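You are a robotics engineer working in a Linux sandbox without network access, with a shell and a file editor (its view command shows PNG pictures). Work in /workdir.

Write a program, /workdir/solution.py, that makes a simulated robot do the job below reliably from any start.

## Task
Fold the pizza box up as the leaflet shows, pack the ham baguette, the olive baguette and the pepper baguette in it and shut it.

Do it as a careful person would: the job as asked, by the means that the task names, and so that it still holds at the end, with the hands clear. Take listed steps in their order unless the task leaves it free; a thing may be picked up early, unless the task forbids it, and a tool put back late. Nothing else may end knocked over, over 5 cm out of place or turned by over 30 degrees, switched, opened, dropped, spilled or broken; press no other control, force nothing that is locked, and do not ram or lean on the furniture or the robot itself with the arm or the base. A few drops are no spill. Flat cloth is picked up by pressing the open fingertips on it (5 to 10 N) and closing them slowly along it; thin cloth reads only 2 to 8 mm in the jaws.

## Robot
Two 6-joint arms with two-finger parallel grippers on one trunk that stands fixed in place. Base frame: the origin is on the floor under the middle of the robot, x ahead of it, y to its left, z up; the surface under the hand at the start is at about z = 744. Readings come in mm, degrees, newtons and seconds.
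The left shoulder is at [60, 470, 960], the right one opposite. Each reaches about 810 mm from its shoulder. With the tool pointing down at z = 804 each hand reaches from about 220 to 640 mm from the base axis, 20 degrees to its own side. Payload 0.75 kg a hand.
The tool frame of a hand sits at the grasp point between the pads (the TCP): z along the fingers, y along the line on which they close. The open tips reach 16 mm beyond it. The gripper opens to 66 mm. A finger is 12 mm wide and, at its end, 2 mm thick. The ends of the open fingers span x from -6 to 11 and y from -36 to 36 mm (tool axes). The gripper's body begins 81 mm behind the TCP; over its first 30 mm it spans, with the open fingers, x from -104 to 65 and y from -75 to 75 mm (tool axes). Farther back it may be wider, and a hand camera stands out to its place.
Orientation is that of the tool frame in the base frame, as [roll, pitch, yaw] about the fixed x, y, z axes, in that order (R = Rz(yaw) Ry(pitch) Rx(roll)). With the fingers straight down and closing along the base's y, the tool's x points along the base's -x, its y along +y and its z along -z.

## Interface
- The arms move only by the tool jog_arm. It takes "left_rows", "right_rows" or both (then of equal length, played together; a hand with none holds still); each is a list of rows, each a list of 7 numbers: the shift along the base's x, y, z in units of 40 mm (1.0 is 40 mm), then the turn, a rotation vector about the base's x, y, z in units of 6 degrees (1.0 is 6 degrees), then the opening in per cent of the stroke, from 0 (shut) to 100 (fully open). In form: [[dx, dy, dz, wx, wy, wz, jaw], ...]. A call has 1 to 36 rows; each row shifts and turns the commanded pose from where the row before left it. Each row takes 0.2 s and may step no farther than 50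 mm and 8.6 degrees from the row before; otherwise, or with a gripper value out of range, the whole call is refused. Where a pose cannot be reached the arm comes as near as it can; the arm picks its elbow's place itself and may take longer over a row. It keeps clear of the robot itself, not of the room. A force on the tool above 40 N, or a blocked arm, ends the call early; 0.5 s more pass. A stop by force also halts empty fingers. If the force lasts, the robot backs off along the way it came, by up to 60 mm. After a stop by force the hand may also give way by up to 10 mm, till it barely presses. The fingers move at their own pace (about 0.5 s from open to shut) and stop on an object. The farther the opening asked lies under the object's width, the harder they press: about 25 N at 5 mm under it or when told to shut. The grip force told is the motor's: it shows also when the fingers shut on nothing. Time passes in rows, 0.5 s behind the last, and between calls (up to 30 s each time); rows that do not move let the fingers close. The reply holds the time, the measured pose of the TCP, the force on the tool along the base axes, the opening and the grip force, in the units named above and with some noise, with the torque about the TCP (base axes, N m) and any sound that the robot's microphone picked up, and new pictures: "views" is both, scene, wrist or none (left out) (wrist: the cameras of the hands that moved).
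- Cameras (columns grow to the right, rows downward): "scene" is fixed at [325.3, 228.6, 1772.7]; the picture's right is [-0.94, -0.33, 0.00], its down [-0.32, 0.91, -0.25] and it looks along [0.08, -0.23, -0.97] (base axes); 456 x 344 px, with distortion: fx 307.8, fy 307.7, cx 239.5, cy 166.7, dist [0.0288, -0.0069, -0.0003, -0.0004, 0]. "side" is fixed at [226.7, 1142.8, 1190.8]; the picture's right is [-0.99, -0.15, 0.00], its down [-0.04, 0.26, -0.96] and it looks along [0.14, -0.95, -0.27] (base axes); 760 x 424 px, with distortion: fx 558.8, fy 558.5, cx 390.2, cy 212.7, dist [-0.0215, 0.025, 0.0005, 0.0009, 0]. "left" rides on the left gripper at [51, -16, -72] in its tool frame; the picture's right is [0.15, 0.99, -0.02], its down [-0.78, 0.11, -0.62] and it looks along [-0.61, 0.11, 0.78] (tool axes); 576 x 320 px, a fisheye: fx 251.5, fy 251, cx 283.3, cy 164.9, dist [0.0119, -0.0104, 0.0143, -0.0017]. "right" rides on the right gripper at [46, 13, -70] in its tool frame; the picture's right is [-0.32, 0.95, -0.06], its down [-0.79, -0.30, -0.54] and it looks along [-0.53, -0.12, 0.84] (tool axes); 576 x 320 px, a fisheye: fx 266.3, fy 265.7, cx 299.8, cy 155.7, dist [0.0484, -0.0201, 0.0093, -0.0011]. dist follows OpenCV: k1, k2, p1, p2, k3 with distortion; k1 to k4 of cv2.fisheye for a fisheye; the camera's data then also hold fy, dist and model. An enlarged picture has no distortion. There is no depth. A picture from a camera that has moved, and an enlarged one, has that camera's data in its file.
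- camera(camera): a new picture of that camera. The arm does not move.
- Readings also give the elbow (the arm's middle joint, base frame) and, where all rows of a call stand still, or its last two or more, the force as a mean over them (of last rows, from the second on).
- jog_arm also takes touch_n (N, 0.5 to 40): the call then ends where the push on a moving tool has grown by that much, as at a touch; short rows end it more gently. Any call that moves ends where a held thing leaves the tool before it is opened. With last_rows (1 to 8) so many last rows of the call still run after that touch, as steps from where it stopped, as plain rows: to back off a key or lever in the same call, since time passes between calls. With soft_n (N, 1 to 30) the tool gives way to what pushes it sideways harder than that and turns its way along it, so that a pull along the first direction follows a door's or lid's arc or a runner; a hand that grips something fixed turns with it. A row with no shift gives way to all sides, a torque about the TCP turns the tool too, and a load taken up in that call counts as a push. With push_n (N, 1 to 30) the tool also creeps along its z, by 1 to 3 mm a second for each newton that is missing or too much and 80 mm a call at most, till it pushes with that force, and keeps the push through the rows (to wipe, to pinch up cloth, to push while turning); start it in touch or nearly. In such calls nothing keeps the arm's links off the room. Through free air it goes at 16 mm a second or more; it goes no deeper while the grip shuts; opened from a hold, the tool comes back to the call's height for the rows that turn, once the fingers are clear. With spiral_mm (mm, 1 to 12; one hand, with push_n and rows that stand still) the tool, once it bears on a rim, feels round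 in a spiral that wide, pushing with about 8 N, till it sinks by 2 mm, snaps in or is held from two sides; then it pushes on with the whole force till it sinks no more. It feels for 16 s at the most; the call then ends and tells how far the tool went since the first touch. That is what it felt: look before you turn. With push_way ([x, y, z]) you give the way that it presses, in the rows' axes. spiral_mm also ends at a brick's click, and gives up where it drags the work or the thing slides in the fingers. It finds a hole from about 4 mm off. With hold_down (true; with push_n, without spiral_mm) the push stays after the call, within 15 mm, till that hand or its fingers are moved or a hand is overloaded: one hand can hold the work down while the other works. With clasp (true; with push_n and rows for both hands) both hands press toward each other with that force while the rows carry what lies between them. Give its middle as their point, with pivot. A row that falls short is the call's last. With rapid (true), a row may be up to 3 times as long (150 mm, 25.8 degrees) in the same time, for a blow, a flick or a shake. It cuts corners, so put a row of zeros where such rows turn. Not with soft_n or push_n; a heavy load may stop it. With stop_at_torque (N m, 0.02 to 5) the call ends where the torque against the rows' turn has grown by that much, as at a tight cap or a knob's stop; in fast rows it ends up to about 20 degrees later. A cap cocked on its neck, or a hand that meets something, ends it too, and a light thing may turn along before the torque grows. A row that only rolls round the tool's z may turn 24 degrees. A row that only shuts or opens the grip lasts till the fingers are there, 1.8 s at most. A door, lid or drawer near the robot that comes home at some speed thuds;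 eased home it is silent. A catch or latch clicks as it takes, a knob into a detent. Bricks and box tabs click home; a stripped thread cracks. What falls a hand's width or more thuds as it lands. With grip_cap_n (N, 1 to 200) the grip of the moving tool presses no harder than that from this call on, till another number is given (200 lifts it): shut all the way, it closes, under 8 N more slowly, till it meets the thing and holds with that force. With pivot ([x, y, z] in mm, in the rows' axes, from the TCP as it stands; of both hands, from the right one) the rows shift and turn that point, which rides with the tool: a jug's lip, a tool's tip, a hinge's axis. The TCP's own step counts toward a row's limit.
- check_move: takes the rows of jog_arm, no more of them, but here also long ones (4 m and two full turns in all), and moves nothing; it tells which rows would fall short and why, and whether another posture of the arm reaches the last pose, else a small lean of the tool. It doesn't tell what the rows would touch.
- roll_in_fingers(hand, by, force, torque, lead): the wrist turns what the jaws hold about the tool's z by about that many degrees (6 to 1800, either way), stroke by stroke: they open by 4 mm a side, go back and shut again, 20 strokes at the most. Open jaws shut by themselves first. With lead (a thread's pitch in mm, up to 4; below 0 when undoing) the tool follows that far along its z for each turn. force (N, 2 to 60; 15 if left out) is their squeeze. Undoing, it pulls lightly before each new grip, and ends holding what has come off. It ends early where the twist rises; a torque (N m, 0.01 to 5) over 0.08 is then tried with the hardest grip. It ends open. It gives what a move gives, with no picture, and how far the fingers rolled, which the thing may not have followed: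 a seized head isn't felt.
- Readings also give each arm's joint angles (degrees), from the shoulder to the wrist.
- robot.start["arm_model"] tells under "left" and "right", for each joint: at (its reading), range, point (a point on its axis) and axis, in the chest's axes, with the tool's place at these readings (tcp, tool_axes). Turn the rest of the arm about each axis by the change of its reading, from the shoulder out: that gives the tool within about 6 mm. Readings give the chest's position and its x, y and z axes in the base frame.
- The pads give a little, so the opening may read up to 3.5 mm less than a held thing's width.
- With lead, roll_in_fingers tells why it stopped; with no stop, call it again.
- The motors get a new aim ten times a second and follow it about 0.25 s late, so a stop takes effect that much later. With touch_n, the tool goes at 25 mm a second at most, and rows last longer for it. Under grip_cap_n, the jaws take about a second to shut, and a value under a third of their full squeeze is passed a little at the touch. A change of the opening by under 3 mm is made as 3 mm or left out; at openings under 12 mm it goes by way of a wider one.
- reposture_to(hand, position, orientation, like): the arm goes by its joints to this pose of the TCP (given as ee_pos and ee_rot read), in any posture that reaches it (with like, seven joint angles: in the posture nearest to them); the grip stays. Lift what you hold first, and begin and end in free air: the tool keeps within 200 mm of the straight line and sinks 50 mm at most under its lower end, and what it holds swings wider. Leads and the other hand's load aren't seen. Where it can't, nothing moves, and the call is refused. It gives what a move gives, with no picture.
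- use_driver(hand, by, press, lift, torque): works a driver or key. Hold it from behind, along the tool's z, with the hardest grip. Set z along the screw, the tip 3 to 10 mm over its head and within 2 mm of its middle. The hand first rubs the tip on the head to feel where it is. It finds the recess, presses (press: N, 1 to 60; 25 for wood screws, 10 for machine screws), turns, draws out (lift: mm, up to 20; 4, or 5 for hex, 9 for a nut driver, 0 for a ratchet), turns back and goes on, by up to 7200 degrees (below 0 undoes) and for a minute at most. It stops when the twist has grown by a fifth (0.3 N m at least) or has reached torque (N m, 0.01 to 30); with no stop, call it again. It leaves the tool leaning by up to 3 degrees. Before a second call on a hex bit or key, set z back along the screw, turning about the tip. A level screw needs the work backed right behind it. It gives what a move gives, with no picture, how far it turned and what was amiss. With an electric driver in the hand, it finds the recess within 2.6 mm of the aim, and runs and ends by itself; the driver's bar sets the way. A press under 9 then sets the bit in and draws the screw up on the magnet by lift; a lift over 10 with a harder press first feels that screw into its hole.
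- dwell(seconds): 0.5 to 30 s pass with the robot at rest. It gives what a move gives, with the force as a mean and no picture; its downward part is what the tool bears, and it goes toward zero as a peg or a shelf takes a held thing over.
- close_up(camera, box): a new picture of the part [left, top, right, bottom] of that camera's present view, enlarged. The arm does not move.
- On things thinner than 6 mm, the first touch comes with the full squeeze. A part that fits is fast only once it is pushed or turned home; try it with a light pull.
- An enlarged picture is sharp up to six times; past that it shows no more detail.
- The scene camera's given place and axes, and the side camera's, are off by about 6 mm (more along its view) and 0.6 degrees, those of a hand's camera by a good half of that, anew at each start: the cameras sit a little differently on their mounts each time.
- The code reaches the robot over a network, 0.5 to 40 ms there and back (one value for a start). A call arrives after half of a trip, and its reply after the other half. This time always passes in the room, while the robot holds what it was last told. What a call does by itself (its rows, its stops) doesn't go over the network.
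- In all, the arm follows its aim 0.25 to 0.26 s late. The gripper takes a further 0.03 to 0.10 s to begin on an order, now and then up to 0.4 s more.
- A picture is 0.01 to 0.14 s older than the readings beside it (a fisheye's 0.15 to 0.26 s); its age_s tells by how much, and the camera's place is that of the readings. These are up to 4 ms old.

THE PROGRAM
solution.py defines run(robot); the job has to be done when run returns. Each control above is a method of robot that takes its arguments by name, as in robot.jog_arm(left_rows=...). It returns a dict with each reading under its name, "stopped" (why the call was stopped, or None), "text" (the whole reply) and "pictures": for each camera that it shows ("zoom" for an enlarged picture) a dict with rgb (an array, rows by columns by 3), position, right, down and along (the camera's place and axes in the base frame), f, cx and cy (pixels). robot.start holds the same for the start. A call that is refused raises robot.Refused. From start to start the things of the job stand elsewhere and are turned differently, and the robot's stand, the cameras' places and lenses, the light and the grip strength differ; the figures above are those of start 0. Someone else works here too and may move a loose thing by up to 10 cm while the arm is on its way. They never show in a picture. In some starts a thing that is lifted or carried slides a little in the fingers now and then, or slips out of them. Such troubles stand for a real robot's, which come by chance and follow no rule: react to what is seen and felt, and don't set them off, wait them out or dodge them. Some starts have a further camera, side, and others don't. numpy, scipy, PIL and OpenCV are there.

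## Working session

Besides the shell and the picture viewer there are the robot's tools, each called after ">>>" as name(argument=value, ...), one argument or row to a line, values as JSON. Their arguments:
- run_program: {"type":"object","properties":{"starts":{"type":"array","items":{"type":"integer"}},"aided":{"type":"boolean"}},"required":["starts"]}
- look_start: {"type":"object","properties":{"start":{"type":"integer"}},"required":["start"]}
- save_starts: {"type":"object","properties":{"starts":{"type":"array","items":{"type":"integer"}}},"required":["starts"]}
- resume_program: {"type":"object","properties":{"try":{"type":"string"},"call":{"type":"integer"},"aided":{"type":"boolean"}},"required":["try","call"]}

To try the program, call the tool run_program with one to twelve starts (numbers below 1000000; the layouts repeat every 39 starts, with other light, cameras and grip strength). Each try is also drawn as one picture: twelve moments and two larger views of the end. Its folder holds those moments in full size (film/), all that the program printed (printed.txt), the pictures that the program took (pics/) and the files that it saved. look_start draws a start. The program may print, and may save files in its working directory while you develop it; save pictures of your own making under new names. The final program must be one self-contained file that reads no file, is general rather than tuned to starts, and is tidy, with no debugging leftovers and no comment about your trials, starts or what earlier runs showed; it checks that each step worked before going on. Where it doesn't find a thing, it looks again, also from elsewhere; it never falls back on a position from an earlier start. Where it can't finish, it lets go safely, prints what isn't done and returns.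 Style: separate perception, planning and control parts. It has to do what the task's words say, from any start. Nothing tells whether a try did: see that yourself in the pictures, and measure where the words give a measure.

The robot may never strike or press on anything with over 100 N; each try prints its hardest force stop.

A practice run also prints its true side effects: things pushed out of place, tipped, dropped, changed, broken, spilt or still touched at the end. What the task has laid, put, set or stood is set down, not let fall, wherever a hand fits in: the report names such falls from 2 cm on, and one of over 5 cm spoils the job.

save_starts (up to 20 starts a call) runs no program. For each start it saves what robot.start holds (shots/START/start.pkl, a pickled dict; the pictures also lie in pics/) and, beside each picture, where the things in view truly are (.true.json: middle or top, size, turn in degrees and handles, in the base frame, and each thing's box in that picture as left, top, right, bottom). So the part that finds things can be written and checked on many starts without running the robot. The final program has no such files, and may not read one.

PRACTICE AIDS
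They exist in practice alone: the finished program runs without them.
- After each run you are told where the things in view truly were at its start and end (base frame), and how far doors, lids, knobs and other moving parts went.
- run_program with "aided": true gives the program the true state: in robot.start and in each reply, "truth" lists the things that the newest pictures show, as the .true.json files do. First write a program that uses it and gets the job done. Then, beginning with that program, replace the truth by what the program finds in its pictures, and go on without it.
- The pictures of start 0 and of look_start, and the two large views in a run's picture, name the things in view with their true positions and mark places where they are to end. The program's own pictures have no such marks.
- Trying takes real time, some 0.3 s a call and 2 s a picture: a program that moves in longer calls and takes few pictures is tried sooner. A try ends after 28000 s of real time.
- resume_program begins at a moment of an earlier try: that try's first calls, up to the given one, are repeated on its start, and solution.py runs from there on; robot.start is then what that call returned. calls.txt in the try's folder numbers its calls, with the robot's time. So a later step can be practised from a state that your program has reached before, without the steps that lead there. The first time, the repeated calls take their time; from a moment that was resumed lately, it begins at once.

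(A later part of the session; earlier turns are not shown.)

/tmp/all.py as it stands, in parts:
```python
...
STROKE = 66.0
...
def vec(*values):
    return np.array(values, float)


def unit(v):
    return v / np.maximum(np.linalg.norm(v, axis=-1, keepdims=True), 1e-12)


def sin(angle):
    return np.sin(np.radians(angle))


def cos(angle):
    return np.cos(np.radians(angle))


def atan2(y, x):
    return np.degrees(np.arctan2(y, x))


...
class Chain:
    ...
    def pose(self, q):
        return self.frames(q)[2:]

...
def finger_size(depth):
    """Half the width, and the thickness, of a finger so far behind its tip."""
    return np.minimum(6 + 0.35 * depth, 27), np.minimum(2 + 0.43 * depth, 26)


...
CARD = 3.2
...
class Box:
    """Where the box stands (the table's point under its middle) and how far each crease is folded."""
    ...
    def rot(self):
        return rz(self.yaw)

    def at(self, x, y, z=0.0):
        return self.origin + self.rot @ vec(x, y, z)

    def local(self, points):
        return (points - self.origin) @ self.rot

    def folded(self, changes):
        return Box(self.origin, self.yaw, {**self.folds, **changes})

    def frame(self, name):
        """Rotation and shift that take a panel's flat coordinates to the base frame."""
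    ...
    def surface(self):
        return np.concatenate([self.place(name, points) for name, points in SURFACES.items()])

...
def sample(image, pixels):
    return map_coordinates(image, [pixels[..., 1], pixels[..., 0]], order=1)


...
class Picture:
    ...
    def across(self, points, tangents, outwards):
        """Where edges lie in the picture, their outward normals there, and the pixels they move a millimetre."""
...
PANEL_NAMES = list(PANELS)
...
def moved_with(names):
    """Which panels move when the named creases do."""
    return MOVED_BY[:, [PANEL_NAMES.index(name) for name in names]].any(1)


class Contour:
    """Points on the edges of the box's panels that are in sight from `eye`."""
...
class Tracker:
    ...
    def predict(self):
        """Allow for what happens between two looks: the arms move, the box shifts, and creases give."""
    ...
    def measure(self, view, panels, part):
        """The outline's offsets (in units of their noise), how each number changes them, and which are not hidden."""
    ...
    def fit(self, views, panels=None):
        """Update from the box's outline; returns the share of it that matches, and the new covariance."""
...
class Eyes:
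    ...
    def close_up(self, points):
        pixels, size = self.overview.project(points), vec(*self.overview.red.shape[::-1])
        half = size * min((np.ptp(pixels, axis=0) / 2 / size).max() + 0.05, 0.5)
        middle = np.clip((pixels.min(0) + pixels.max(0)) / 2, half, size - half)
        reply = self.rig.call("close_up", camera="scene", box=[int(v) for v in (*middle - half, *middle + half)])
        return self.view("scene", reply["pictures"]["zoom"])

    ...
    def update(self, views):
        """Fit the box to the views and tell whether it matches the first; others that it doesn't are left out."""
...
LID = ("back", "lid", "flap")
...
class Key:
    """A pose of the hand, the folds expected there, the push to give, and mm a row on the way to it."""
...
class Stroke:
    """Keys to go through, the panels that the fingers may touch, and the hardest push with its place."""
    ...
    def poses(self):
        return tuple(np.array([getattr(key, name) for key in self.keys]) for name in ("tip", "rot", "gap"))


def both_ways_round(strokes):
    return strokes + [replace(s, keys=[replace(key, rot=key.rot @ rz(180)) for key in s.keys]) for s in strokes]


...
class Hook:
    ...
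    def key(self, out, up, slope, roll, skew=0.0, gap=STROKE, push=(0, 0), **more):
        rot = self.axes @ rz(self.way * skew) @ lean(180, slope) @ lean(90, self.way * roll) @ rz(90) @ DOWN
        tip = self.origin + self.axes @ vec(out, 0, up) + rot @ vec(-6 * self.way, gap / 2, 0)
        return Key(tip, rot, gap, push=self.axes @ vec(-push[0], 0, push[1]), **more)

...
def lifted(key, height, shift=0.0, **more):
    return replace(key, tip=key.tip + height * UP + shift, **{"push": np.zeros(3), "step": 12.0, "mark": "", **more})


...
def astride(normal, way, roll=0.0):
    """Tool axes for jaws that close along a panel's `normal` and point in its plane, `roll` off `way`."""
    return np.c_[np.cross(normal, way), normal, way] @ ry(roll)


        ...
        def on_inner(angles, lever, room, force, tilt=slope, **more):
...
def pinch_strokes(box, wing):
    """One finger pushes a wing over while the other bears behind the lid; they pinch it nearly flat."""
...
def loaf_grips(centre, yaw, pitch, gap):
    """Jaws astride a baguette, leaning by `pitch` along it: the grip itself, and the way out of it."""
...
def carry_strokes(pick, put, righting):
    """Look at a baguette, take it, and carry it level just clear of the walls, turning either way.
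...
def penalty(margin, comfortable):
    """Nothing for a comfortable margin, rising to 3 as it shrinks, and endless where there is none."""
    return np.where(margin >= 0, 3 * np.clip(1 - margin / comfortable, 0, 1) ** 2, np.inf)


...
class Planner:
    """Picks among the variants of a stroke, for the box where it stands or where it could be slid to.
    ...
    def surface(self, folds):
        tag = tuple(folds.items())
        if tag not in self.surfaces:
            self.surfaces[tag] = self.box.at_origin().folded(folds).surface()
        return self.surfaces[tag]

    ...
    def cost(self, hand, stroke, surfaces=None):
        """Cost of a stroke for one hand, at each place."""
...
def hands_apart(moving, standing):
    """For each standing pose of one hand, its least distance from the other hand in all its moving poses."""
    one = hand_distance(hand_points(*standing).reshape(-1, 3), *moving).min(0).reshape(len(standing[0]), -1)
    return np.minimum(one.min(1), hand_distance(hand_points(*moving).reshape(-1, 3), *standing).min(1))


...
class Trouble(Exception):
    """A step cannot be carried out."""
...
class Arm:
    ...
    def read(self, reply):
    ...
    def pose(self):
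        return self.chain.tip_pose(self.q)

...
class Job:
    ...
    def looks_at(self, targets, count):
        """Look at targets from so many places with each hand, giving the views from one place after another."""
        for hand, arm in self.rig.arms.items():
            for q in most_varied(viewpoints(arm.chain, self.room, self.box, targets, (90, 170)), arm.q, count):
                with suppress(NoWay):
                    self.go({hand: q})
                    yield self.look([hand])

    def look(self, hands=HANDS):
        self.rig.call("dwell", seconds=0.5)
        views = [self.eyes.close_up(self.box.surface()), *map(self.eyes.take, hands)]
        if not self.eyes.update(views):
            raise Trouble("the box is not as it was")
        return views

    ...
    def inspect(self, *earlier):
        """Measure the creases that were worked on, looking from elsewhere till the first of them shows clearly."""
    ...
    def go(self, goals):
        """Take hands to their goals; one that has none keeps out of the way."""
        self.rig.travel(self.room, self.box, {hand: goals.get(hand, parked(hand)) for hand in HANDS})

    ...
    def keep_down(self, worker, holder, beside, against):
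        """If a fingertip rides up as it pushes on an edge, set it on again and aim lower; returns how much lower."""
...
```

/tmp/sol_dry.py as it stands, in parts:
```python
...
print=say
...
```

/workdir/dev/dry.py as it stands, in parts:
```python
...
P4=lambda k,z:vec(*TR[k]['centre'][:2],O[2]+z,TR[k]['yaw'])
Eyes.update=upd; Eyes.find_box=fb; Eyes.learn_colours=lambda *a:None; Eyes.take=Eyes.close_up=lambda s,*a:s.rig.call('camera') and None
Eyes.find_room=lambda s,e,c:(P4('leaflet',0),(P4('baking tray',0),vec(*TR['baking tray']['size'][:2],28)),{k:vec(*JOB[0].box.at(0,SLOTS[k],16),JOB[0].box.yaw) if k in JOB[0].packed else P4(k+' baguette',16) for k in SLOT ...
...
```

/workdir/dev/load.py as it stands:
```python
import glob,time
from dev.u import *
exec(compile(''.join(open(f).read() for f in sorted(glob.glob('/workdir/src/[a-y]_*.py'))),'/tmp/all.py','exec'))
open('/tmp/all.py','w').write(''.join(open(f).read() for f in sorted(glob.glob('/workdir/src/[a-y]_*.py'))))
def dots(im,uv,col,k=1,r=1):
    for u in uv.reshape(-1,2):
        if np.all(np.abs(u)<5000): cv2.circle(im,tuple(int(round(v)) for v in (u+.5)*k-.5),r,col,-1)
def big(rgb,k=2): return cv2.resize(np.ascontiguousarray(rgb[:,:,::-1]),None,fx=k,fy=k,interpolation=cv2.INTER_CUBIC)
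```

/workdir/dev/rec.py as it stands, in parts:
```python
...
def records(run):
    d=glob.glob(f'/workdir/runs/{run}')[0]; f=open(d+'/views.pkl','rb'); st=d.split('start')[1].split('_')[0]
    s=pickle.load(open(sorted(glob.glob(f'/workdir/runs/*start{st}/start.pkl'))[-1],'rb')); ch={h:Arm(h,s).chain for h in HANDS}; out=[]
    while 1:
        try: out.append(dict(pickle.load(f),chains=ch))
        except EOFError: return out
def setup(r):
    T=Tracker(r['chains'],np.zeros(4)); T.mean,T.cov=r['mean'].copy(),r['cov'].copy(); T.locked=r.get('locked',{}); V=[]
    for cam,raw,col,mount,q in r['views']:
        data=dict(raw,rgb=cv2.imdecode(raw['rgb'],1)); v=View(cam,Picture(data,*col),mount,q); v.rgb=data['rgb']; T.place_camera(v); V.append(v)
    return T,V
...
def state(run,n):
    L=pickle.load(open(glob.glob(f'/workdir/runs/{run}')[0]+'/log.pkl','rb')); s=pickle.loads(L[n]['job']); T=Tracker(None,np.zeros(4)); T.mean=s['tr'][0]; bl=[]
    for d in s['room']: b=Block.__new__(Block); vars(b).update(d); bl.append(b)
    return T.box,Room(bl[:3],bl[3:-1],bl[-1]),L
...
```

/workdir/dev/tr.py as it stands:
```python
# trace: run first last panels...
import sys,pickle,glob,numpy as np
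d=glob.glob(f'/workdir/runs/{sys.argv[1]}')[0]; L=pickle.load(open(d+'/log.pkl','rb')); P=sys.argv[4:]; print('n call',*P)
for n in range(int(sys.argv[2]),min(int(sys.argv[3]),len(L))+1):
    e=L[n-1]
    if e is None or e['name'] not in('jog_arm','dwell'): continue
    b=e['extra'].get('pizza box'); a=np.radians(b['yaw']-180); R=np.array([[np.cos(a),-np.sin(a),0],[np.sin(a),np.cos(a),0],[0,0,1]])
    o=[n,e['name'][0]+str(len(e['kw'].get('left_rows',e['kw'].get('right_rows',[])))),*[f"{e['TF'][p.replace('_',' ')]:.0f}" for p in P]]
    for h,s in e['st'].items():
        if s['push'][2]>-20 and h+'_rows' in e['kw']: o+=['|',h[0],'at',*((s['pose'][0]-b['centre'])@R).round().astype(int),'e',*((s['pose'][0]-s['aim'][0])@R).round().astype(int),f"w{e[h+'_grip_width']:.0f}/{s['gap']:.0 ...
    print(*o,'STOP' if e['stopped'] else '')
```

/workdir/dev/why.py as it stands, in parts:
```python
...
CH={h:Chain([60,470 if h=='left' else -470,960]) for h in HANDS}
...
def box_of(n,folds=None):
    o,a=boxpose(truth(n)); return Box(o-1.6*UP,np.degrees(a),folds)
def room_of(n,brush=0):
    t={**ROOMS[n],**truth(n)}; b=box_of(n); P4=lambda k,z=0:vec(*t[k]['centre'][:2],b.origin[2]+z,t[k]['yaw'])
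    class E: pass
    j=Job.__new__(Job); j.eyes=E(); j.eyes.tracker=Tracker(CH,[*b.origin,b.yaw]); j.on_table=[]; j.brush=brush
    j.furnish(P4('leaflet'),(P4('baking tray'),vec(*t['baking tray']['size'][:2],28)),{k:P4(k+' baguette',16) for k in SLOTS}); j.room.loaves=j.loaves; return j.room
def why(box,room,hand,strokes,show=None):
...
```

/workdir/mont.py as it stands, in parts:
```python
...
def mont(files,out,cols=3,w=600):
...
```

View /tmp/m.png

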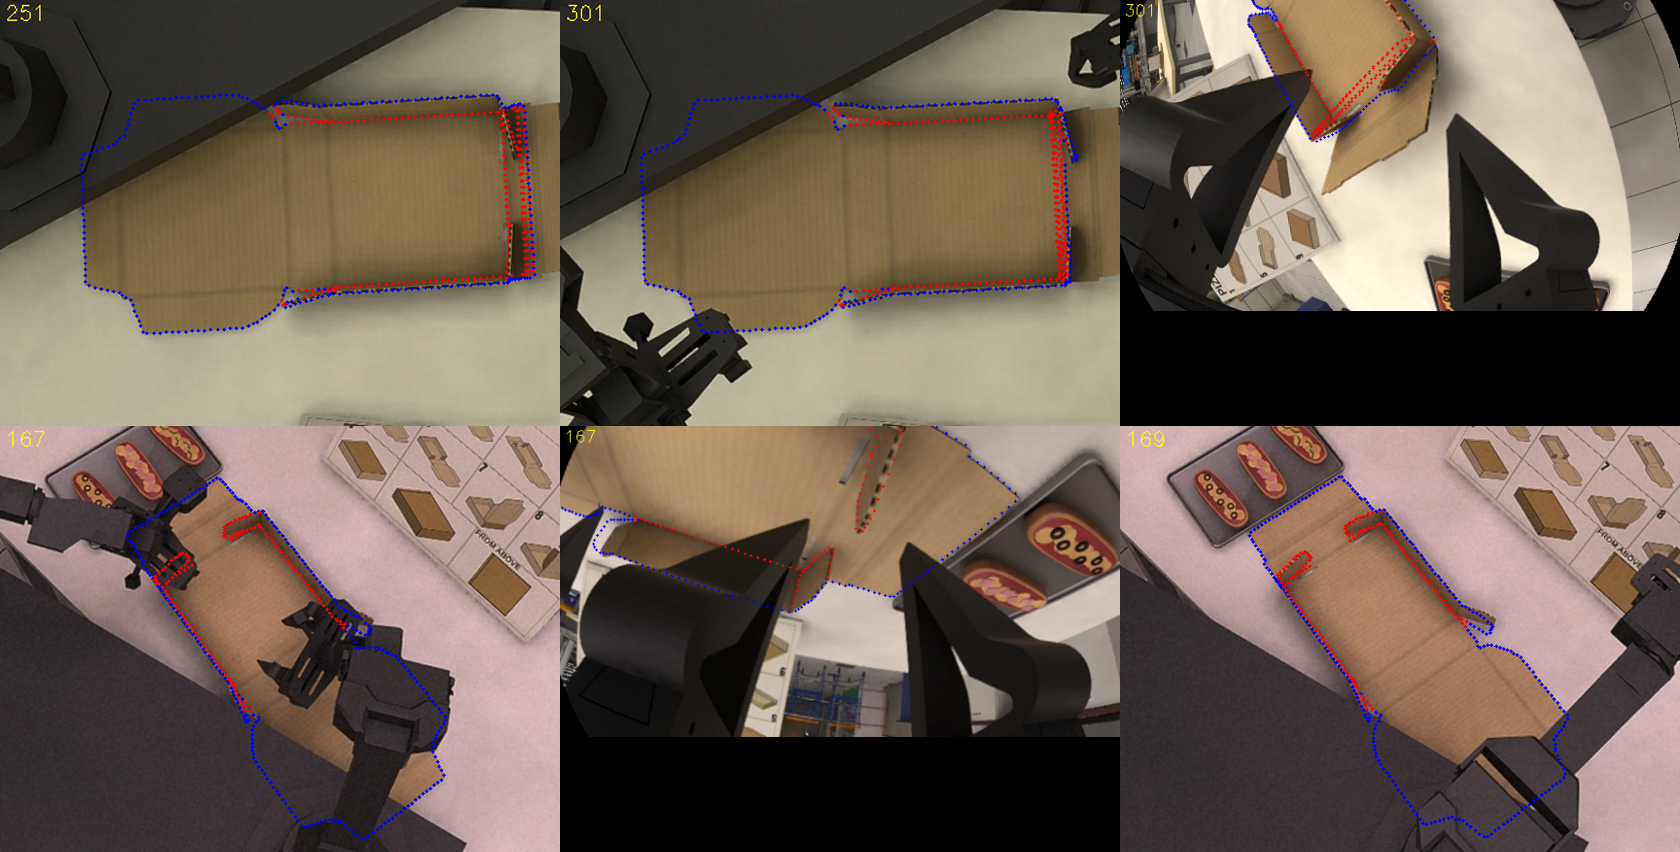

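```bash
cd /workdir && cat > /tmp/a.py <<'E'
exec(open('/workdir/dev/rec.py').read())
ims=[]
R=records('054_start76')
r=[r for r in R if r['n']==169][-1]; T,V=setup(r); T.predict(); T.fit(V); v=V[0]; p=v.picture
c=Contour(T.box,p.position); pixels,normals,rates=p.across(c.points,c.tangents,c.outwards); known=p.tan+p.clear
use=c.against_table&(sample(known,pixels+3*normals)*sample(known,pixels-3*normals)>0.6)
o,_,_=T.measure(v,None,0); u=pixels[use]
for base in (v.rgb,np.uint8(np.dstack([p.tan,p.tan*.6,p.clear])*200)):
  im=big(base,2); dots(im,u[np.abs(o)<1.5],(0,255,0),2,2); dots(im,u[np.abs(o)>=1.5],(0,255,255),2,2); dots(im,u[np.isnan(o)],(0,0,255),2,2); ims.append(im)
print(p.white,p.card,p.red.shape)
mont(ims,'/tmp/m.png',2,800)
E
./py /tmp/a.py; for r in runs/05[34]*; do echo -n "$r "; grep -o "see True s[0-9]*/[0-9]*" $r/out.txt | cut -ds -f3 | awk -F/ '{printf "%.2f\n",($1+8)/($2+8)}' | sort -n | head -4 | tr '\n' ' '; echo; done
```

```text
[200.96 170.51 171.31] 0.3916478 (347, 456)
runs/053_start12 0.80 0.83 0.84 0.88 
runs/053_start25 0.88 0.90 0.91 0.91 
runs/053_start34 0.86 0.87 0.88 0.89 
runs/053_start37 0.87 0.89 0.89 0.89 
runs/053_start4 0.85 0.86 0.86 0.86 
runs/053_start8 0.77 0.84 0.85 0.86 
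runs/054_start13 0.76 0.77 0.81 0.83 
runs/054_start20 0.77 0.82 0.83 0.84 
runs/054_start32 0.72 0.77 0.80 0.81 
runs/054_start34 0.83 0.84 0.84 0.84 
runs/054_start43 0.86 0.88 0.88 0.88 
runs/054_start6 0.75 0.77 0.77 0.77 
runs/054_start64 0.88 0.89 0.89 0.89 
runs/054_start76 0.72 0.76 0.76 0.79 
```

View /tmp/m.png

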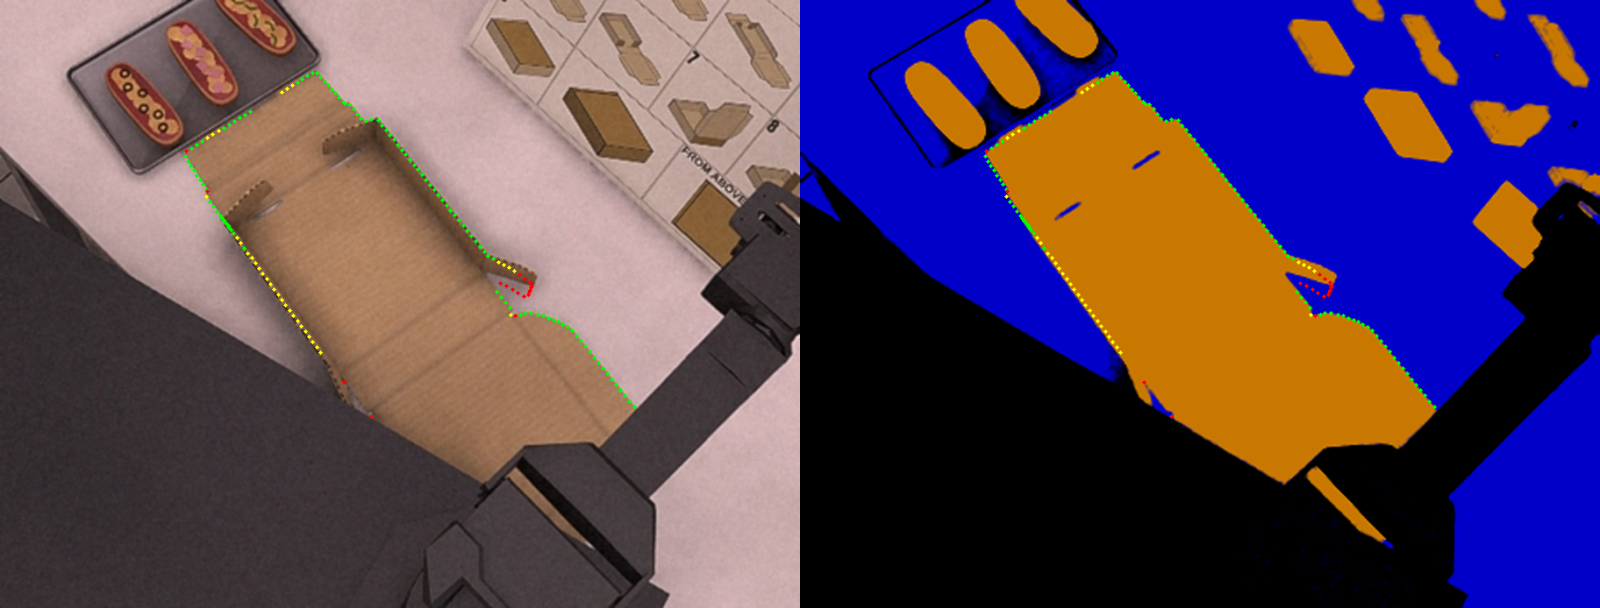

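```bash
cd /workdir && ./part 054_start13 236 300 150 | grep -v "fold \(far\|near\)" | head -40; ./py dev/tr.py 054_start13 241 256 front rim inner | cut -d'|' -f1,2; ./part 054_start13 680 760 170 | grep -v "fold \(far\|near\|flap\)" | head -24
```

```text
239 crease t474 box=294,-126,5 Rs=92 Rfe=106 Lfe=90 fw=90 wt=92 iw=8 | -1 -1 -1 w22 g4 p16
246 tabs t487 box=295,-128,5 Rs=90 Rfe=90 fw=89 iw=67 | 2 -6 9 w20 g22 p0
 # 257 ['stopped in row 2 (left hand): the held thing left the tool']
264 s46/53 l32/34 r51/54 d 2 -3 -3 0 front:90/52 rim:90/56 inner:90/57 far front ear:72/87 far back ear:-37/-34 near:75/85 near back ear:-18/-8
 fold front: 50 (14) true 52 rim 57/56 inner 57/57
264 s67/76 l65/67 r50/54 d 2 -4 -3 0 far front ear:72/87 far back ear:-37/-34 near:75/85 near back ear:-18/-8
 plan front P=1 0.2s 4.6 [ 294. -129.] 4 left sc0.5 [-15. 156.] hold [ 91.5 -60. ] [0. 0.]
266 s192/203 d 2 -3 -3 0 far front ear:72/87 near:75/85 near back ear:-18/-8
268 room 5s 2,-6,-2 0,-4,0 177 h4,-4,-1 o3,-2,-2 p4,-5,-1
 plan front P=229 1.1s 4.2 [ 306. -129.] 13 left sc0.1 [-15. 154.] hold [ 91.5 -30. ] [0. 0.5]
273 s87/95 l85/99 r71/75 d 2 -4 -3 0 far front ear:72/87 near:75/85 near back ear:-18/-8
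278 crease t551 box=289,-126,5 wt=76 iw=80 | -3 2 -13 w20 g2 p16
 # 283 ['stopped in row 2 (left hand): the held thing left the tool']
286 tabs t565 box=291,-127,5 Rs=88 wt=71 iw=109 | 0 1 -3 w8 g24 p0
 # 289 ['heard: click, click']
296 s48/56 l64/66 r63/67 d 1 -3 -3 0 near back ear:-18/-8
== 296 turning the back ears in
 plan near back ear P=1 0.0s None
 plan far back ear P=1 0.3s 4.4 [ 292. -130.] 4 right sc0.1 [ 113. -119.] hold [ 0. 33.] [ 0. -0.3]
298 s159/169 d 1 -3 -3 0 near back ear:-18/-8
300 room 4s 2,-6,-2 0,-4,0 177 h4,-4,-1 o3,-3,-2 p3,-5,-1
 plan near back ear P=291 0.9s 7.5 [ 352. -130.] 13 right sc0 [-104. -124.] hold [25. 0.] [ 0. -0.5]
 plan far back ear P=291 0.8s 4.2 [ 328. -130.] 4 right sc0 [ 112. -119.] hold [-25. 33.] [ 0. -0.3]
n call front rim inner
241 j3 91 92 9 | l at -12 81 38 e 0 2 -1 w38/37 g0 p 0 1 -7 
242 j2 91 91 14 | l at -12 78 37 e 1 0 7 w35/34 g0 p 0 4 -7 
243 j2 91 82 36 | l at -12 79 35 e 0 -2 11 w31/28 g18 p 0 4 -3 
244 j2 90 98 44 | l at -12 84 30 e 1 -1 9 w23/22 g4 p 0 3 -1 
245 j3 90 98 49 | l at -11 81 16 e 2 -2 9 w29/28 g8 p 0 0 0 
246 j2 89 93 67 | l at -11 85 15 e 2 -6 9 w20/0 g22 p 0 0 0 
247 j4 89 93 68 | l at -11 86 15 e 2 -6 9 w20/0 g22 p 0 0 5 
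248 j4 89 92 69 | l at -10 85 15 e 3 -5 9 w20/0 g21 p 0 6 5 
249 j4 89 90 72 | l at -10 86 15 e 4 -4 9 w19/0 g20 p 0 12 5 
250 j4 89 87 77 | l at -10 87 15 e 4 -4 9 w18/0 g18 p 0 12 -8 
251 j4 89 76 93 | l at -11 88 16 e 9 1 9 w15/0 g23 p -1 18 5 
252 j10 89 76 94 | l at -11 88 15 e 7 0 10 w15/0 g10 p 0 0 -8 
253 j10 90 74 96 | l at -11 89 15 e 6 0 9 w16/0 g10 p 0 0 -8 
254 j10 89 74 96 | l at -11 89 14 e 6 0 8 w16/0 g8 p 0 0 -8 
255 j10 89 75 95 | l at -11 88 12 e 6 -1 5 w16/0 g7 p 0 0 -8 
256 j11 89 75 95 | l at -11 89 11 e 5 -1 5 w17/0 g7 p 0 0 -8 
682 s34/36 l42/42 d 3 -3 -2 0 near wing:90/95
686 s41/42 l50/51 d 3 -3 -2 0 near wing:90/95
690 s33/36 r45/52 d 3 -3 -2 0 near wing:90/95
694 see False s5/6 r18/18 d 3 -3 -2 0 near wing:90/95
Trouble in shutting the box: the box is not as it was
696 s45/47 d 1 -3 -2 0 near wing:90/95
698 room 3s 2,6,-2 1,-4,0 177
702 s42/44 l0/0 r0/0 d 1 -3 -2 0 near wing:90/95
 fold back: 91 (12) true 90 lid 80/91
702 s87/89 l0/0 r0/0 d 0 -3 -2 0 lid:81/91 flap:77/89 near wing:90/95
 plan in_turn P=1 0.1s 9.1 [281. -65.] 0 left sc1.5 sc1 sc0.0
704 s87/89 d 1 -3 -2 0 lid:81/91 flap:76/89 near wing:90/95
706 room 3s 2,6,-2 1,-4,0 177
 plan in_turn P=313 0.5s inf [ 282. -161.] 0 left sc0.5 sc1 sc0.6
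 plan in_turn P=1947 3.8s inf [ 278. -161.] 0 left sc0.5 sc1 sc0.6
711 s43/44 l74/78 r41/42 d 3 -3 -2 0 back:95/90 lid:84/91 flap:76/89 near wing:90/95
712 over t1442 | -1 1 -2 w0 g17 p0
718 over t1451 | 0 0 -2 w64 g0 p2
721 over t1463 | -2 -1 -1 w53 g0 p0
722 over t1467 | 2 -1 -3 w64 g0 p0
728 set t1477 box=281,-58,0 | -1 1 -2 w63 g0 p6
736 s44/46 l39/39 d 3 -3 -2 0 near wing:90/95
740 s35/36 l30/31 d 3 -3 -2 0 near wing:90/95
744 s37/38 r44/50 d 3 -3 -2 0 near wing:90/95
```

```bash
cd /workdir && cat > dev/accept.py <<'E'
exec(open('/workdir/dev/rec.py').read())
rng=np.random.default_rng(0); good=[]; bad=[]
def sh(T,V,r):
    T.predict(); pan=~moved_with(r['unsure']); T.fit(V,pan); o=T.measure(V[0],pan,0)[0]
    return [((np.abs(o)<k).sum()+8)/(len(o)+8) for k in(1.5,2.5)]+[len(o),np.linalg.norm(T.mean[:2]-r['extra']['pizza box']['centre'][:2])]
for run in sys.argv[1:]:
    for r in records(run)[8::2]:
        if r['views'][0][0]!='scene': continue
        r['views']=r['views'][:1]
        T,V=setup(r); s=sh(T,V,r); (good if s[3]<10 else bad).append(s)
        for k in range(2):
            T.mean,T.cov=r['mean'].copy(),r['cov'].copy(); a=rng.choice([0,90,180,270])+rng.normal()*15+T.mean[3]; T.mean[:2]+=rng.uniform(20,100)*vec(cos(a),sin(a))
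            s=sh(T,V,r)
            if s[3]>12: bad.append(s+[r['n']])
good=np.array(good); B=np.array([b[:4] for b in bad]); np.set_printoptions(precision=2)
for k in(0,1): print('good',len(good),np.sort(good[:,k])[:10],'\nbad',len(B),np.sort(B[B[:,2]>30,k])[::-1][[0,1,2,3,5,8,12,20,30,50]])
print([np.round(b,2).tolist() for b in sorted(bad,key=lambda b:-b[1])[:10]])
E
time ./py dev/accept.py 054_start76 054_start32 054_start6 054_start20 053_start8
```

```text
good 201 [0.69 0.69 0.72 0.73 0.74 0.74 0.76 0.77 0.77 0.78] 
bad 354 [0.99 0.97 0.95 0.91 0.7  0.6  0.56 0.52 0.49 0.43]
good 201 [0.77 0.78 0.81 0.82 0.82 0.83 0.83 0.83 0.84 0.84] 
bad 354 [0.99 0.99 0.98 0.98 0.72 0.65 0.63 0.56 0.52 0.48]
[[0.99, 0.99, 166.0, 17.57], [0.95, 0.99, 221.0, 14.06], [0.97, 0.98, 190.0, 10.19], [0.91, 0.98, 163.0, 10.18], [0.7, 0.77, 218.0, 17.4, 470.0], [0.72, 0.72, 31.0, 60.86, 374.0], [0.57, 0.7, 46.0, 79.4, 468.0], [0.65, 0.69, 63.0, 80.82, 468.0], [0.57, 0.65, 83.0, 69.0, 353.0], [0.63, 0.64, 99.0, 36.82, 565.0]]
real	0m45.715s
user	0m44.850s
sys	0m0.240s
```

```bash
cd /workdir && cat dev/catches.py | head -20; python3 dev/catches.py '054*' | cut -c1-260
```

```text
# per catch: hand, push, (inward, up) errors at: lateral touch / roll / unskew; fold reached
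import sys,glob,pickle,numpy as np
for d in sorted(sum((glob.glob(f'/workdir/runs/{a}') for a in sys.argv[1:]),[])):
    L=[e for e in pickle.load(open(d+'/log.pkl','rb')) if e and e['name']=='jog_arm']; out=[]
    for i,e in enumerate(L[:-4]):
        for h in('left','right'):
            p=e['st'][h]['push']; p0=L[i-1]['st'][h]['push']
            if abs(p0[2]+5)<.01 and np.hypot(*p0[:2])<.1 and np.hypot(*p[:2])>9:
                w=np.r_[p[:2],0]/np.hypot(*p[:2]); E=[x['st'][h]['pose'][0]-x['st'][h]['aim'][0] for x in L[i:i+3]]
                ch={k:v-e['TF'][k] for k,v in L[i+3]['TF'].items()}; k=max(ch,key=ch.get)
                out.append(f"{h[0].upper()}{np.hypot(*p[:2]):.0f} "+'/'.join(f'{x@w:.0f},{x[2]:.1f}' for x in E[:2])+f" {k[:4] if ch[k]>2 else 'FAIL'}")
    print(d[-11:],' | '.join(out))
054_start13 R18 -1,0.1/-1,0.9 far | L18 -1,0.1/0,-0.7 near | L13 -2,-0.4/0,1.3 fron | L13 10,2.1/7,3.4 near | R11 -5,0.3/1,-1.1 lid
054_start20 R18 0,0.3/0,0.9 far | R18 -0,1.3/-1,2.6 FAIL | R18 -0,0.6/-1,1.3 near | L13 -3,-0.1/-0,-0.8 fron | R11 -4,1.0/1,-1.1 lid
054_start32 R18 -0,-0.0/0,0.6 far | L18 1,-0.3/0,1.1 near | L13 -3,-0.5/-0,0.9 fron | R11 -1,0.5/-0,1.3 lid
054_start34 R18 -0,0.0/-0,1.1 far | L18 1,-0.2/-0,0.9 near | L13 -2,-0.5/0,-1.1 fron | R11 -2,0.1/1,-0.6 FAIL
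054_start43 R18 -0,-0.4/-0,0.8 far | R18 -0,-0.0/0,-0.7 back | L18 -0,-0.4/1,-1.2 near | L13 -3,-0.2/0,-0.7 fron | R11 -2,-0.1/-1,1.3 lid
/054_start6 R18 -4,0.1/-0,-0.8 far | L18 -2,-0.3/0,-0.1 near | L13 19,3.8/5,5.7 FAIL | L13 -4,-0.3/-1,0.8 fron
054_start64 R18 0,-0.3/-0,0.8 far | L18 0,-0.0/0,-0.9 near | L13 -2,0.2/-0,-0.9 fron | R11 -2,0.5/1,-1.1 FAIL
054_start76 R18 -2,0.1/0,0.8 far | L18 -1,-0.3/0,-1.1 near
```

```bash
cd /workdir && cp -r src old/src_v4 && python3 - <<'E'
import sys; sys.path.insert(0,'/workdir')
from dev.ed import sub,cut
cut('d_stroke','def pinch_strokes','def flap_strokes','''def pinch_strokes(box, wing):
    """One finger bears behind the lid and raises it a little; the other pushes a wing over and pinches it."""
    strokes = []
    for roll, part in product((-5, 10, 25, 40), (1, 0.7)):
        lead = max(finger_size(depth)[0] * cos(roll) - depth * sin(roll) for depth in (0, 18))

        def pinch(reach, height, room, skew, push=0.0, **more):
            folds = {"back": box.folds["back"] + 11 * (room == 0), "lid": box.folds["lid"] + 4 * (room == 0),
                     wing: max(atan2(height, reach), box.folds[wing])}
            middle, axes = box.folded(folds).crease(wing)
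            out, inside, crease = axes[:, 0], axes[:, 2], box.folded(folds).frame("lid")[0][:, 1]
            normal = cos(part * skew) * inside + sin(part * skew) * out
            across = cos(part * skew) * out - sin(part * skew) * inside
            gap = min((height + CARD / 2 + room) / cos(part * skew), STROKE)
            tip = middle - 51 * crease + reach * out + height * inside + lead * across - gap / 2 * normal
            return Key(tip, astride(normal, cos(roll) * crease - sin(roll) * across), gap, folds, -push * out, **more)

        first = pinch(26, 28, 16, 45)
        keys = [first, pinch(12, 29, 0, 45), pinch(-8, 27, 0, 30, 3), pinch(-24, 24, 0, 4, 5, mark="halt"),
                pinch(-30, 8, 0, 0, 2, step=4, mark="set"), pinch(-20, 26, 0, 8), pinch(0, 26, 8, 35), first]
        away = lifted(first, 0, -90 * first.rot[:, 2])
        strokes.append(Stroke([away, *keys, away], (wing, *LID), 1 - part + (roll < 0), (keys[3].tip, keys[3].push)))
    return both_ways_round(strokes)


''')
sub('d_stroke','upright = vec(90, max(rest[1], 20), rest[2])','upright = np.maximum(rest, (90, 20, 8))',
'''on_inner(upright, 20, 200, 4, mark="halt"),
                on_inner((90, 52, 10), 14, 14, 8, mark="halt"), on_inner((87, 72, 10), 11, 4, 12, mark="halt"),
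                on_inner((85, 88, 6), 11, 3.5, 16, mark="crease")]''','''on_inner(upright, 21, 200, 6, mark="bend"),
                on_inner((90, 38, 10), 18, 24, 8, mark="bend"), on_inner((90, 54, 10), 14, 14, 10, mark="bend"),
                on_inner((87, 72, 10), 11, 4, 12, mark="halt"), on_inner((85, 88, 6), 11, 3.5, 16, mark="crease")]''')
sub('e_plan','''                pair = penalty(hands_apart(stroke.poses(), held) - 6, 22) + (twist / 650) ** 2
''','''                pair = penalty(hands_apart(stroke.poses(), held) - 6, 22) + 1.8 * penalty(1500 - np.abs(twist), 1500)
''','(0, -10, 10, -19, 19, -26, 26, -33, 33)','(0, -10, 10, -19, 19, -26, 26, -33, 33, -40, 40)')
sub('c_see','''[np.abs(m[0]) < 1.5 for m in measured]''','''[np.isfinite(offsets) for offsets, _, _ in measured]''',
'first < 0.72','first < 0.73','> 12].max()','> 12].max(initial=-np.inf)',
'''{name: (-15, angle + 30) for name, angle in list(box.folds.items())[1:]} | self.unsure)''','''{name: (min(box.folds[name], 0) - 18, max(box.folds[name], 0) + 30)
                                    for name in PANEL_NAMES[1:]} | self.unsure)''',
'''            self.unsure[name] = min(angles) - 18, max(angles) + 15
''','''            self.unsure[name] = min(angles) - 22, max(angles) + 15
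''',
'''    def learn_colours(self, view):''','''    def box_view(self):
        """A close view of the box, with room for panels that may not have been folded."""
        box = self.tracker.box
        unfolded = box.folded({name: low for name, (low, _) in self.unsure.items()})
        return self.close_up(np.r_[box.surface(), unfolded.surface()])

    def learn_colours(self, view):''','views = [self.close_up(self.tracker.box.surface())]','views = [self.box_view()]')
sub('g_job','self.eyes.close_up(self.box.surface())','self.eyes.box_view()','eyes.update([eyes.close_up(self.box.surface())])','eyes.update([eyes.box_view()])',
'''            if key.mark == "crease":
                self.rig.reach''','''            if key.mark in ("bend", "crease"):
                self.rig.reach''',
'''            if key.mark == "edge":
                sink = self.keep_down(worker, holder, *placed[-2:]) / np.linalg.norm(level)
''','''            if key.mark == "edge":
                sink = self.keep_down(worker, holder, *placed[-2:]) / np.linalg.norm(level)
                if unit(level) @ (worker.pose[0] - key.tip) > 11:
                    raise Trouble("the finger has missed the edge")
''')
E
sed -i 's/Eyes.take=Eyes.close_up=/Eyes.take=Eyes.close_up=Eyes.box_view=/' dev/dry.py
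cat > /tmp/a.py <<'E'
exec(open('/workdir/dev/why.py').read())
room=room_of(4); z=box_of(4).origin[2]; box=Box(vec(307,-21,z),18,OPEN)
for loaf in (vec(557,5,z+16,34),vec(580,20,z+16,34)):
  for hand in ('right',):
    for pitch in (26,33,40,47):
      for sg in (1,-1):
        P=Planner(CH,replace(room,low=[]),box); o=[]
        picks=loaf_grips(box.local(loaf[:3]),loaf[3]-box.yaw,sg*pitch,60); puts=loaf_grips(vec(0,52),0,.6*sg*pitch,48)
        print(loaf[:2],hand,sg*pitch,'pick %.1f put %.1f all %.1f'%(min(P.cost(hand,s)[0] for s in picks),min(P.cost(hand,s)[0] for s in puts),min(P.cost(hand,s)[0] for a in picks if np.isfinite(P.cost(hand,a)[0]) for b in puts for s in carry_strokes(a,b,.4*sg*pitch)) if any(np.isfinite(P.cost(hand,a)[0]) for a in picks) else np.inf))
E
./py /tmp/a.py
```

```text
[557.   5.] right 26 pick inf put 2.2 all inf
[557.   5.] right -26 pick 4.0 put 2.2 all 6.9
[557.   5.] right 33 pick inf put 2.7 all inf
[557.   5.] right -33 pick 1.2 put 3.7 all 6.7
[557.   5.] right 40 pick inf put 3.9 all inf
[557.   5.] right -40 pick 1.7 put inf all inf
[557.   5.] right 47 pick inf put inf all inf
[557.   5.] right -47 pick inf put inf all inf
[580.  20.] right 26 pick inf put 2.2 all inf
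[580.  20.] right -26 pick inf put 2.2 all inf
[580.  20.] right 33 pick inf put 2.7 all inf
[580.  20.] right -33 pick inf put 3.7 all inf
[580.  20.] right 40 pick 5.6 put 3.9 all inf
[580.  20.] right -40 pick 4.2 put inf all inf
[580.  20.] right 47 pick inf put inf all inf
[580.  20.] right -47 pick 4.8 put inf all inf
```

```bash
cd /workdir && ./part 054_start43 599 606 150 | head -9; cat > /tmp/a.py <<'E'
exec(open('/workdir/dev/rec.py').read()); exec(open('/workdir/dev/why.py').read())
box,room,L=state('054_start43',604); s=pickle.loads(L[604]['job']); print(s.keys()); z=box.origin[2]; print(box.origin,box.yaw)
loaf=vec(563,3,z+16,32)
P=Planner(CH,replace(room,low=[]),box); hand='right'
for pitch in (-33,-40,40):
    picks=loaf_grips(box.local(loaf[:3]),loaf[3]-box.yaw,pitch,60); puts=loaf_grips(vec(0,52),0,.6*pitch,48)
    a=min(picks,key=lambda s:P.cost(hand,s)[0]); b=min(puts,key=lambda s:P.cost(hand,s)[0])
    print(pitch,P.cost(hand,a),P.cost(hand,b))
    why(box,replace(room,low=[]),hand,[s for b in puts for s in carry_strokes(a,b,.4*pitch)])
E
./py /tmp/a.py
```

```text
599 s41/42 l25/25 r36/36 d 6 -1 -1 0 far back ear:89/84
 fold back: 27 (126) true 31 lid 3/-1
 fold flap: 50 (35) true 51
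 fold far wing: 96 (33) true 95
 fold near wing: 88 (15) true 91
599 s135/140 l86/92 r81/86 d 6 -1 -1 0 back:28/31 lid:3/-1 far back ear:89/84
== 599 packing the ham baguette
 plan for_packing P=1 0.4s None
601 s184/189 d 6 -2 -1 0 back:28/31 lid:3/-1 far back ear:89/84
dict_keys(['colours', 'mounts', 'tray', 'unsure', 'tr', 'room', 'clicks', 'rest'])
[313. -23. 741.] 18.050878015791408
-33 [1.] [inf]
variant 16 margin 0 2.330522757624109 [inf] | q, tip, gap, card, floor, room, inset
[[ 44  41  85   0  20  15 164 -79  47  66  16  58 129 106]
 [ 43  51  65   1  30  13 218 -66  54  60  37  65 128  67]
 [ 43  63  50   1  33  13 246 -53   8  60  37  19 119  44]
 [ 43  56  50   1  39  13 246 -53  69  60  66  80 134  44]
 [ 46  51  62  -2  34  19 215 -40  69  48  44  80 152  76]
 [ 49  46  70  -6  29  27 184 -27  69  48  31  80 172 107]
 [ 52  43  77 -11  26  37 154 -14  69  48  39  79 160 120]
 [ 55  40  84 -18  23  48 123   0  70  48  26  78 132  96]
 [ 59  37  89 -26  22  61  92  13  70  48  10  78 103  71]
 [ 63  35  93 -34  22  74  61  26  70  48  24  77  69  47]
 [ 67  33  96 -41  22  86  31  39  70  48  23  76  35  22]
 [ 71  32  99 -48  24  98   0  52  70  48  21  76  18  -2]
 [ 66  40  93 -12  23  61   0  52   9  48   3  21  20  -2]
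 [ 67  31  99 -11  26  61 -19  38  59  48  22  71  15   3]]
-40 [2.] [inf]
variant 16 margin -5 2.953319777137455 [inf] | q, tip, gap, card, floor, room, inset
[[ 52  43  87 -57  22  66 158 -71  37  66   5  43 117 116]
 [ 50  50  70 -39  28  45 210 -56  50  60  16  57 144  80]
 [ 48  62  55 -34  30  38 246 -53   8  60  16  15 126  45]
 [ 48  55  56 -30  35  33 246 -53  69  60  49  76 156  45]
 [ 51  51  65 -33  32  42 215 -40  69  48  31  79 161  77]
 [ 53  47  73 -37  29  52 184 -27  69  48  28  81 134 108]
 [ 56  43  79 -42  27  62 154 -14  69  48  37  82 135 120]
 [ 59  40  85 -47  26  73 123   0  70  48  28  80 109  96]
 [ 62  38  90 -53  25  85  92  13  70  48  10  78  89  71]
 [ 66  36  95 -59  24  97  61  26  70  48  26  76  60  47]
 [ 70  34  98 -65  25 110  31  39  70  48  20  74  27  22]
 [ 74  33 102 -70  26 121   0  52  70  48  19  72  11  -2]
 [ 68  40  95 -26  20  76   0  52   9  48  -2  19  13  -2]
 [ 69  30 102 -24  23  75 -22  38  57  48  22  68   8   1]]
40 [inf] [5.]
variant 0 margin -99 inf [inf] | q, tip, gap, card, floor, room, inset
[[ 41 999 999 999 999 999 258 -50 100  66 125 114 211  31]
 [ 41 999 999 999 999 999 280 -44  49  60 114  63 228  10]
 [ 41 999 999 999 999 999 246 -53   7  60  97  20 204  45]
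 [ 41 999 999 999 999 999 246 -53  68  60  96  81 204  45]
 [ 43 999 999 999 999 999 215 -40  68  48  81  81 200  77]
 [ 44 999 999 999 999 999 184 -27  68  48  65  81 193 107]
 [ 46 999 999 999 999 999 154 -14  68  48  48  81 187 121]
 [ 48 999 999 999 999 999 123   0  68  48  30  81 195  96]
 [ 49 999 999 999 999 999  92  13  68  48  12  81 201  71]
 [ 51 999 999 999 999 999  61  26  68  48  25  81 170  47]
 [ 53 999 999 999 999 999  31  39  68  48  23  81 137  22]
 [ 56 999 999 999 999 999   0  52  68  48  12  81 104  -2]
 [ 59 999 999 999 999 999   0  52   7  48 -11  29  81  -2]
 [ 57 999 999 999 999 999  22  52  57  48  12  79 102   7]]
```

```bash
cd /workdir && python3 - <<'E'
import sys; sys.path.insert(0,'/workdir')
from dev.ed import sub,cut
sub('e_plan','''            for put in loaf_grips(vec(0, slot), 0, 0.6 * pitch, 48):
''','''            put_pitch = np.clip(0.6 * pitch, -16, 16)
            for put in loaf_grips(vec(0, slot), 0, put_pitch, 48):
''','carry_strokes(pick, put, 0.4 * pitch)','carry_strokes(pick, put, pitch - put_pitch)')
sub('g_job','''                with suppress(NoWay):
                    self.go({hand: q})
                    yield self.look([hand])
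''','''                with suppress(NoWay, NotSeen):
                    self.go({hand: q})
                    yield self.look([hand])
''','raise Trouble("the box is not as it was")','raise NotSeen("the box is not as it was")',
'''    def inspect(self, *earlier):
        """Measure the creases that were worked on, looking from elsewhere till the first of them shows clearly."""
        eyes, views = self.eyes, self.look()
        if eyes.unsure:
            name, seen = next(iter(eyes.unsure)), [*earlier, *views]
''','''    def inspect(self):
        """Measure the creases that were worked on, looking from elsewhere till the first of them shows clearly."""
        eyes, seen = self.eyes, []
        if self.covered:
            seen += [views[-1] for views in self.looks_at([self.box.at(0, 80, 45)], 2)]
            self.go({})
        views = self.look()
        if eyes.unsure:
            name, seen = next(iter(eyes.unsure)), seen + views
''','''        from_near = [views[-1] for views in self.looks_at([self.box.at(0, 80, 45)], 2)]
        self.go({})
        self.inspect(*from_near)
''','''        self.inspect()
''','min(self.brush + 5, 15)','min(self.brush + 5, 20)')
sub('f_ctl','''class Servo:''','''class NotSeen(Trouble):
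    """The pictures do not show the box as it is thought to be."""


class Servo:''')
E
S=4 T=1 ./mk dev/e20.py && time ./dryall 34 37 13 6 0 12
```

```text
34: near:15.9 near:12.4 near:9.9 near:9.4 ear:1.5 ear:6.1 ear:4.3 ear:6.1 ear:6.1 back:3.6 wing:2.8 wing:3.0 in_turn:3.8 |  706 s; cpu 87
37: near:6.2 near:6.4 ear:7.5 ear:3.9 ear:7.5 ear:4.1 front:2.0 front:3.0 ear:8.7 ear:4.8 ear:8.7 ear:8.7 wing:4.6 wing:4.2 wing:4.2 for_packing:4.5 in_turn:4.4 |  737 s; cpu 71
13: near:5.7 ear:7.5 ear:2.8 front:2.1 front:3.0 ear:7.9 ear:4.7 ear:7.9 ear:7.3 ear:8.2 ear:7.5 wing:3.9 for_packing:5.9 for_packing:6.8 for_packing:4.1 in_turn:4.1 |  738 s; cpu 73
6: near:3.3 front:2.0 ear:5.0 ear:4.4 ear:5.0 back:2.5 wing:3.4 in_turn:3.8 |  696 s; cpu 55
0: near:3.0 ear:4.4 back:1.7 wing:2.7 wing:3.3 wing:2.5 wing:3.5 in_turn:4.3 |  710 s; cpu 44
12: near:1.6 far:2.2 far:4.1 ear:1.4 ear:4.3 ear:4.4 ear:4.3 wing:3.2 wing:2.5 wing:3.4 in_turn:4.2 |  735 s; cpu 66
real	3m33.579s
user	6m4.334s
sys	0m31.800s
```

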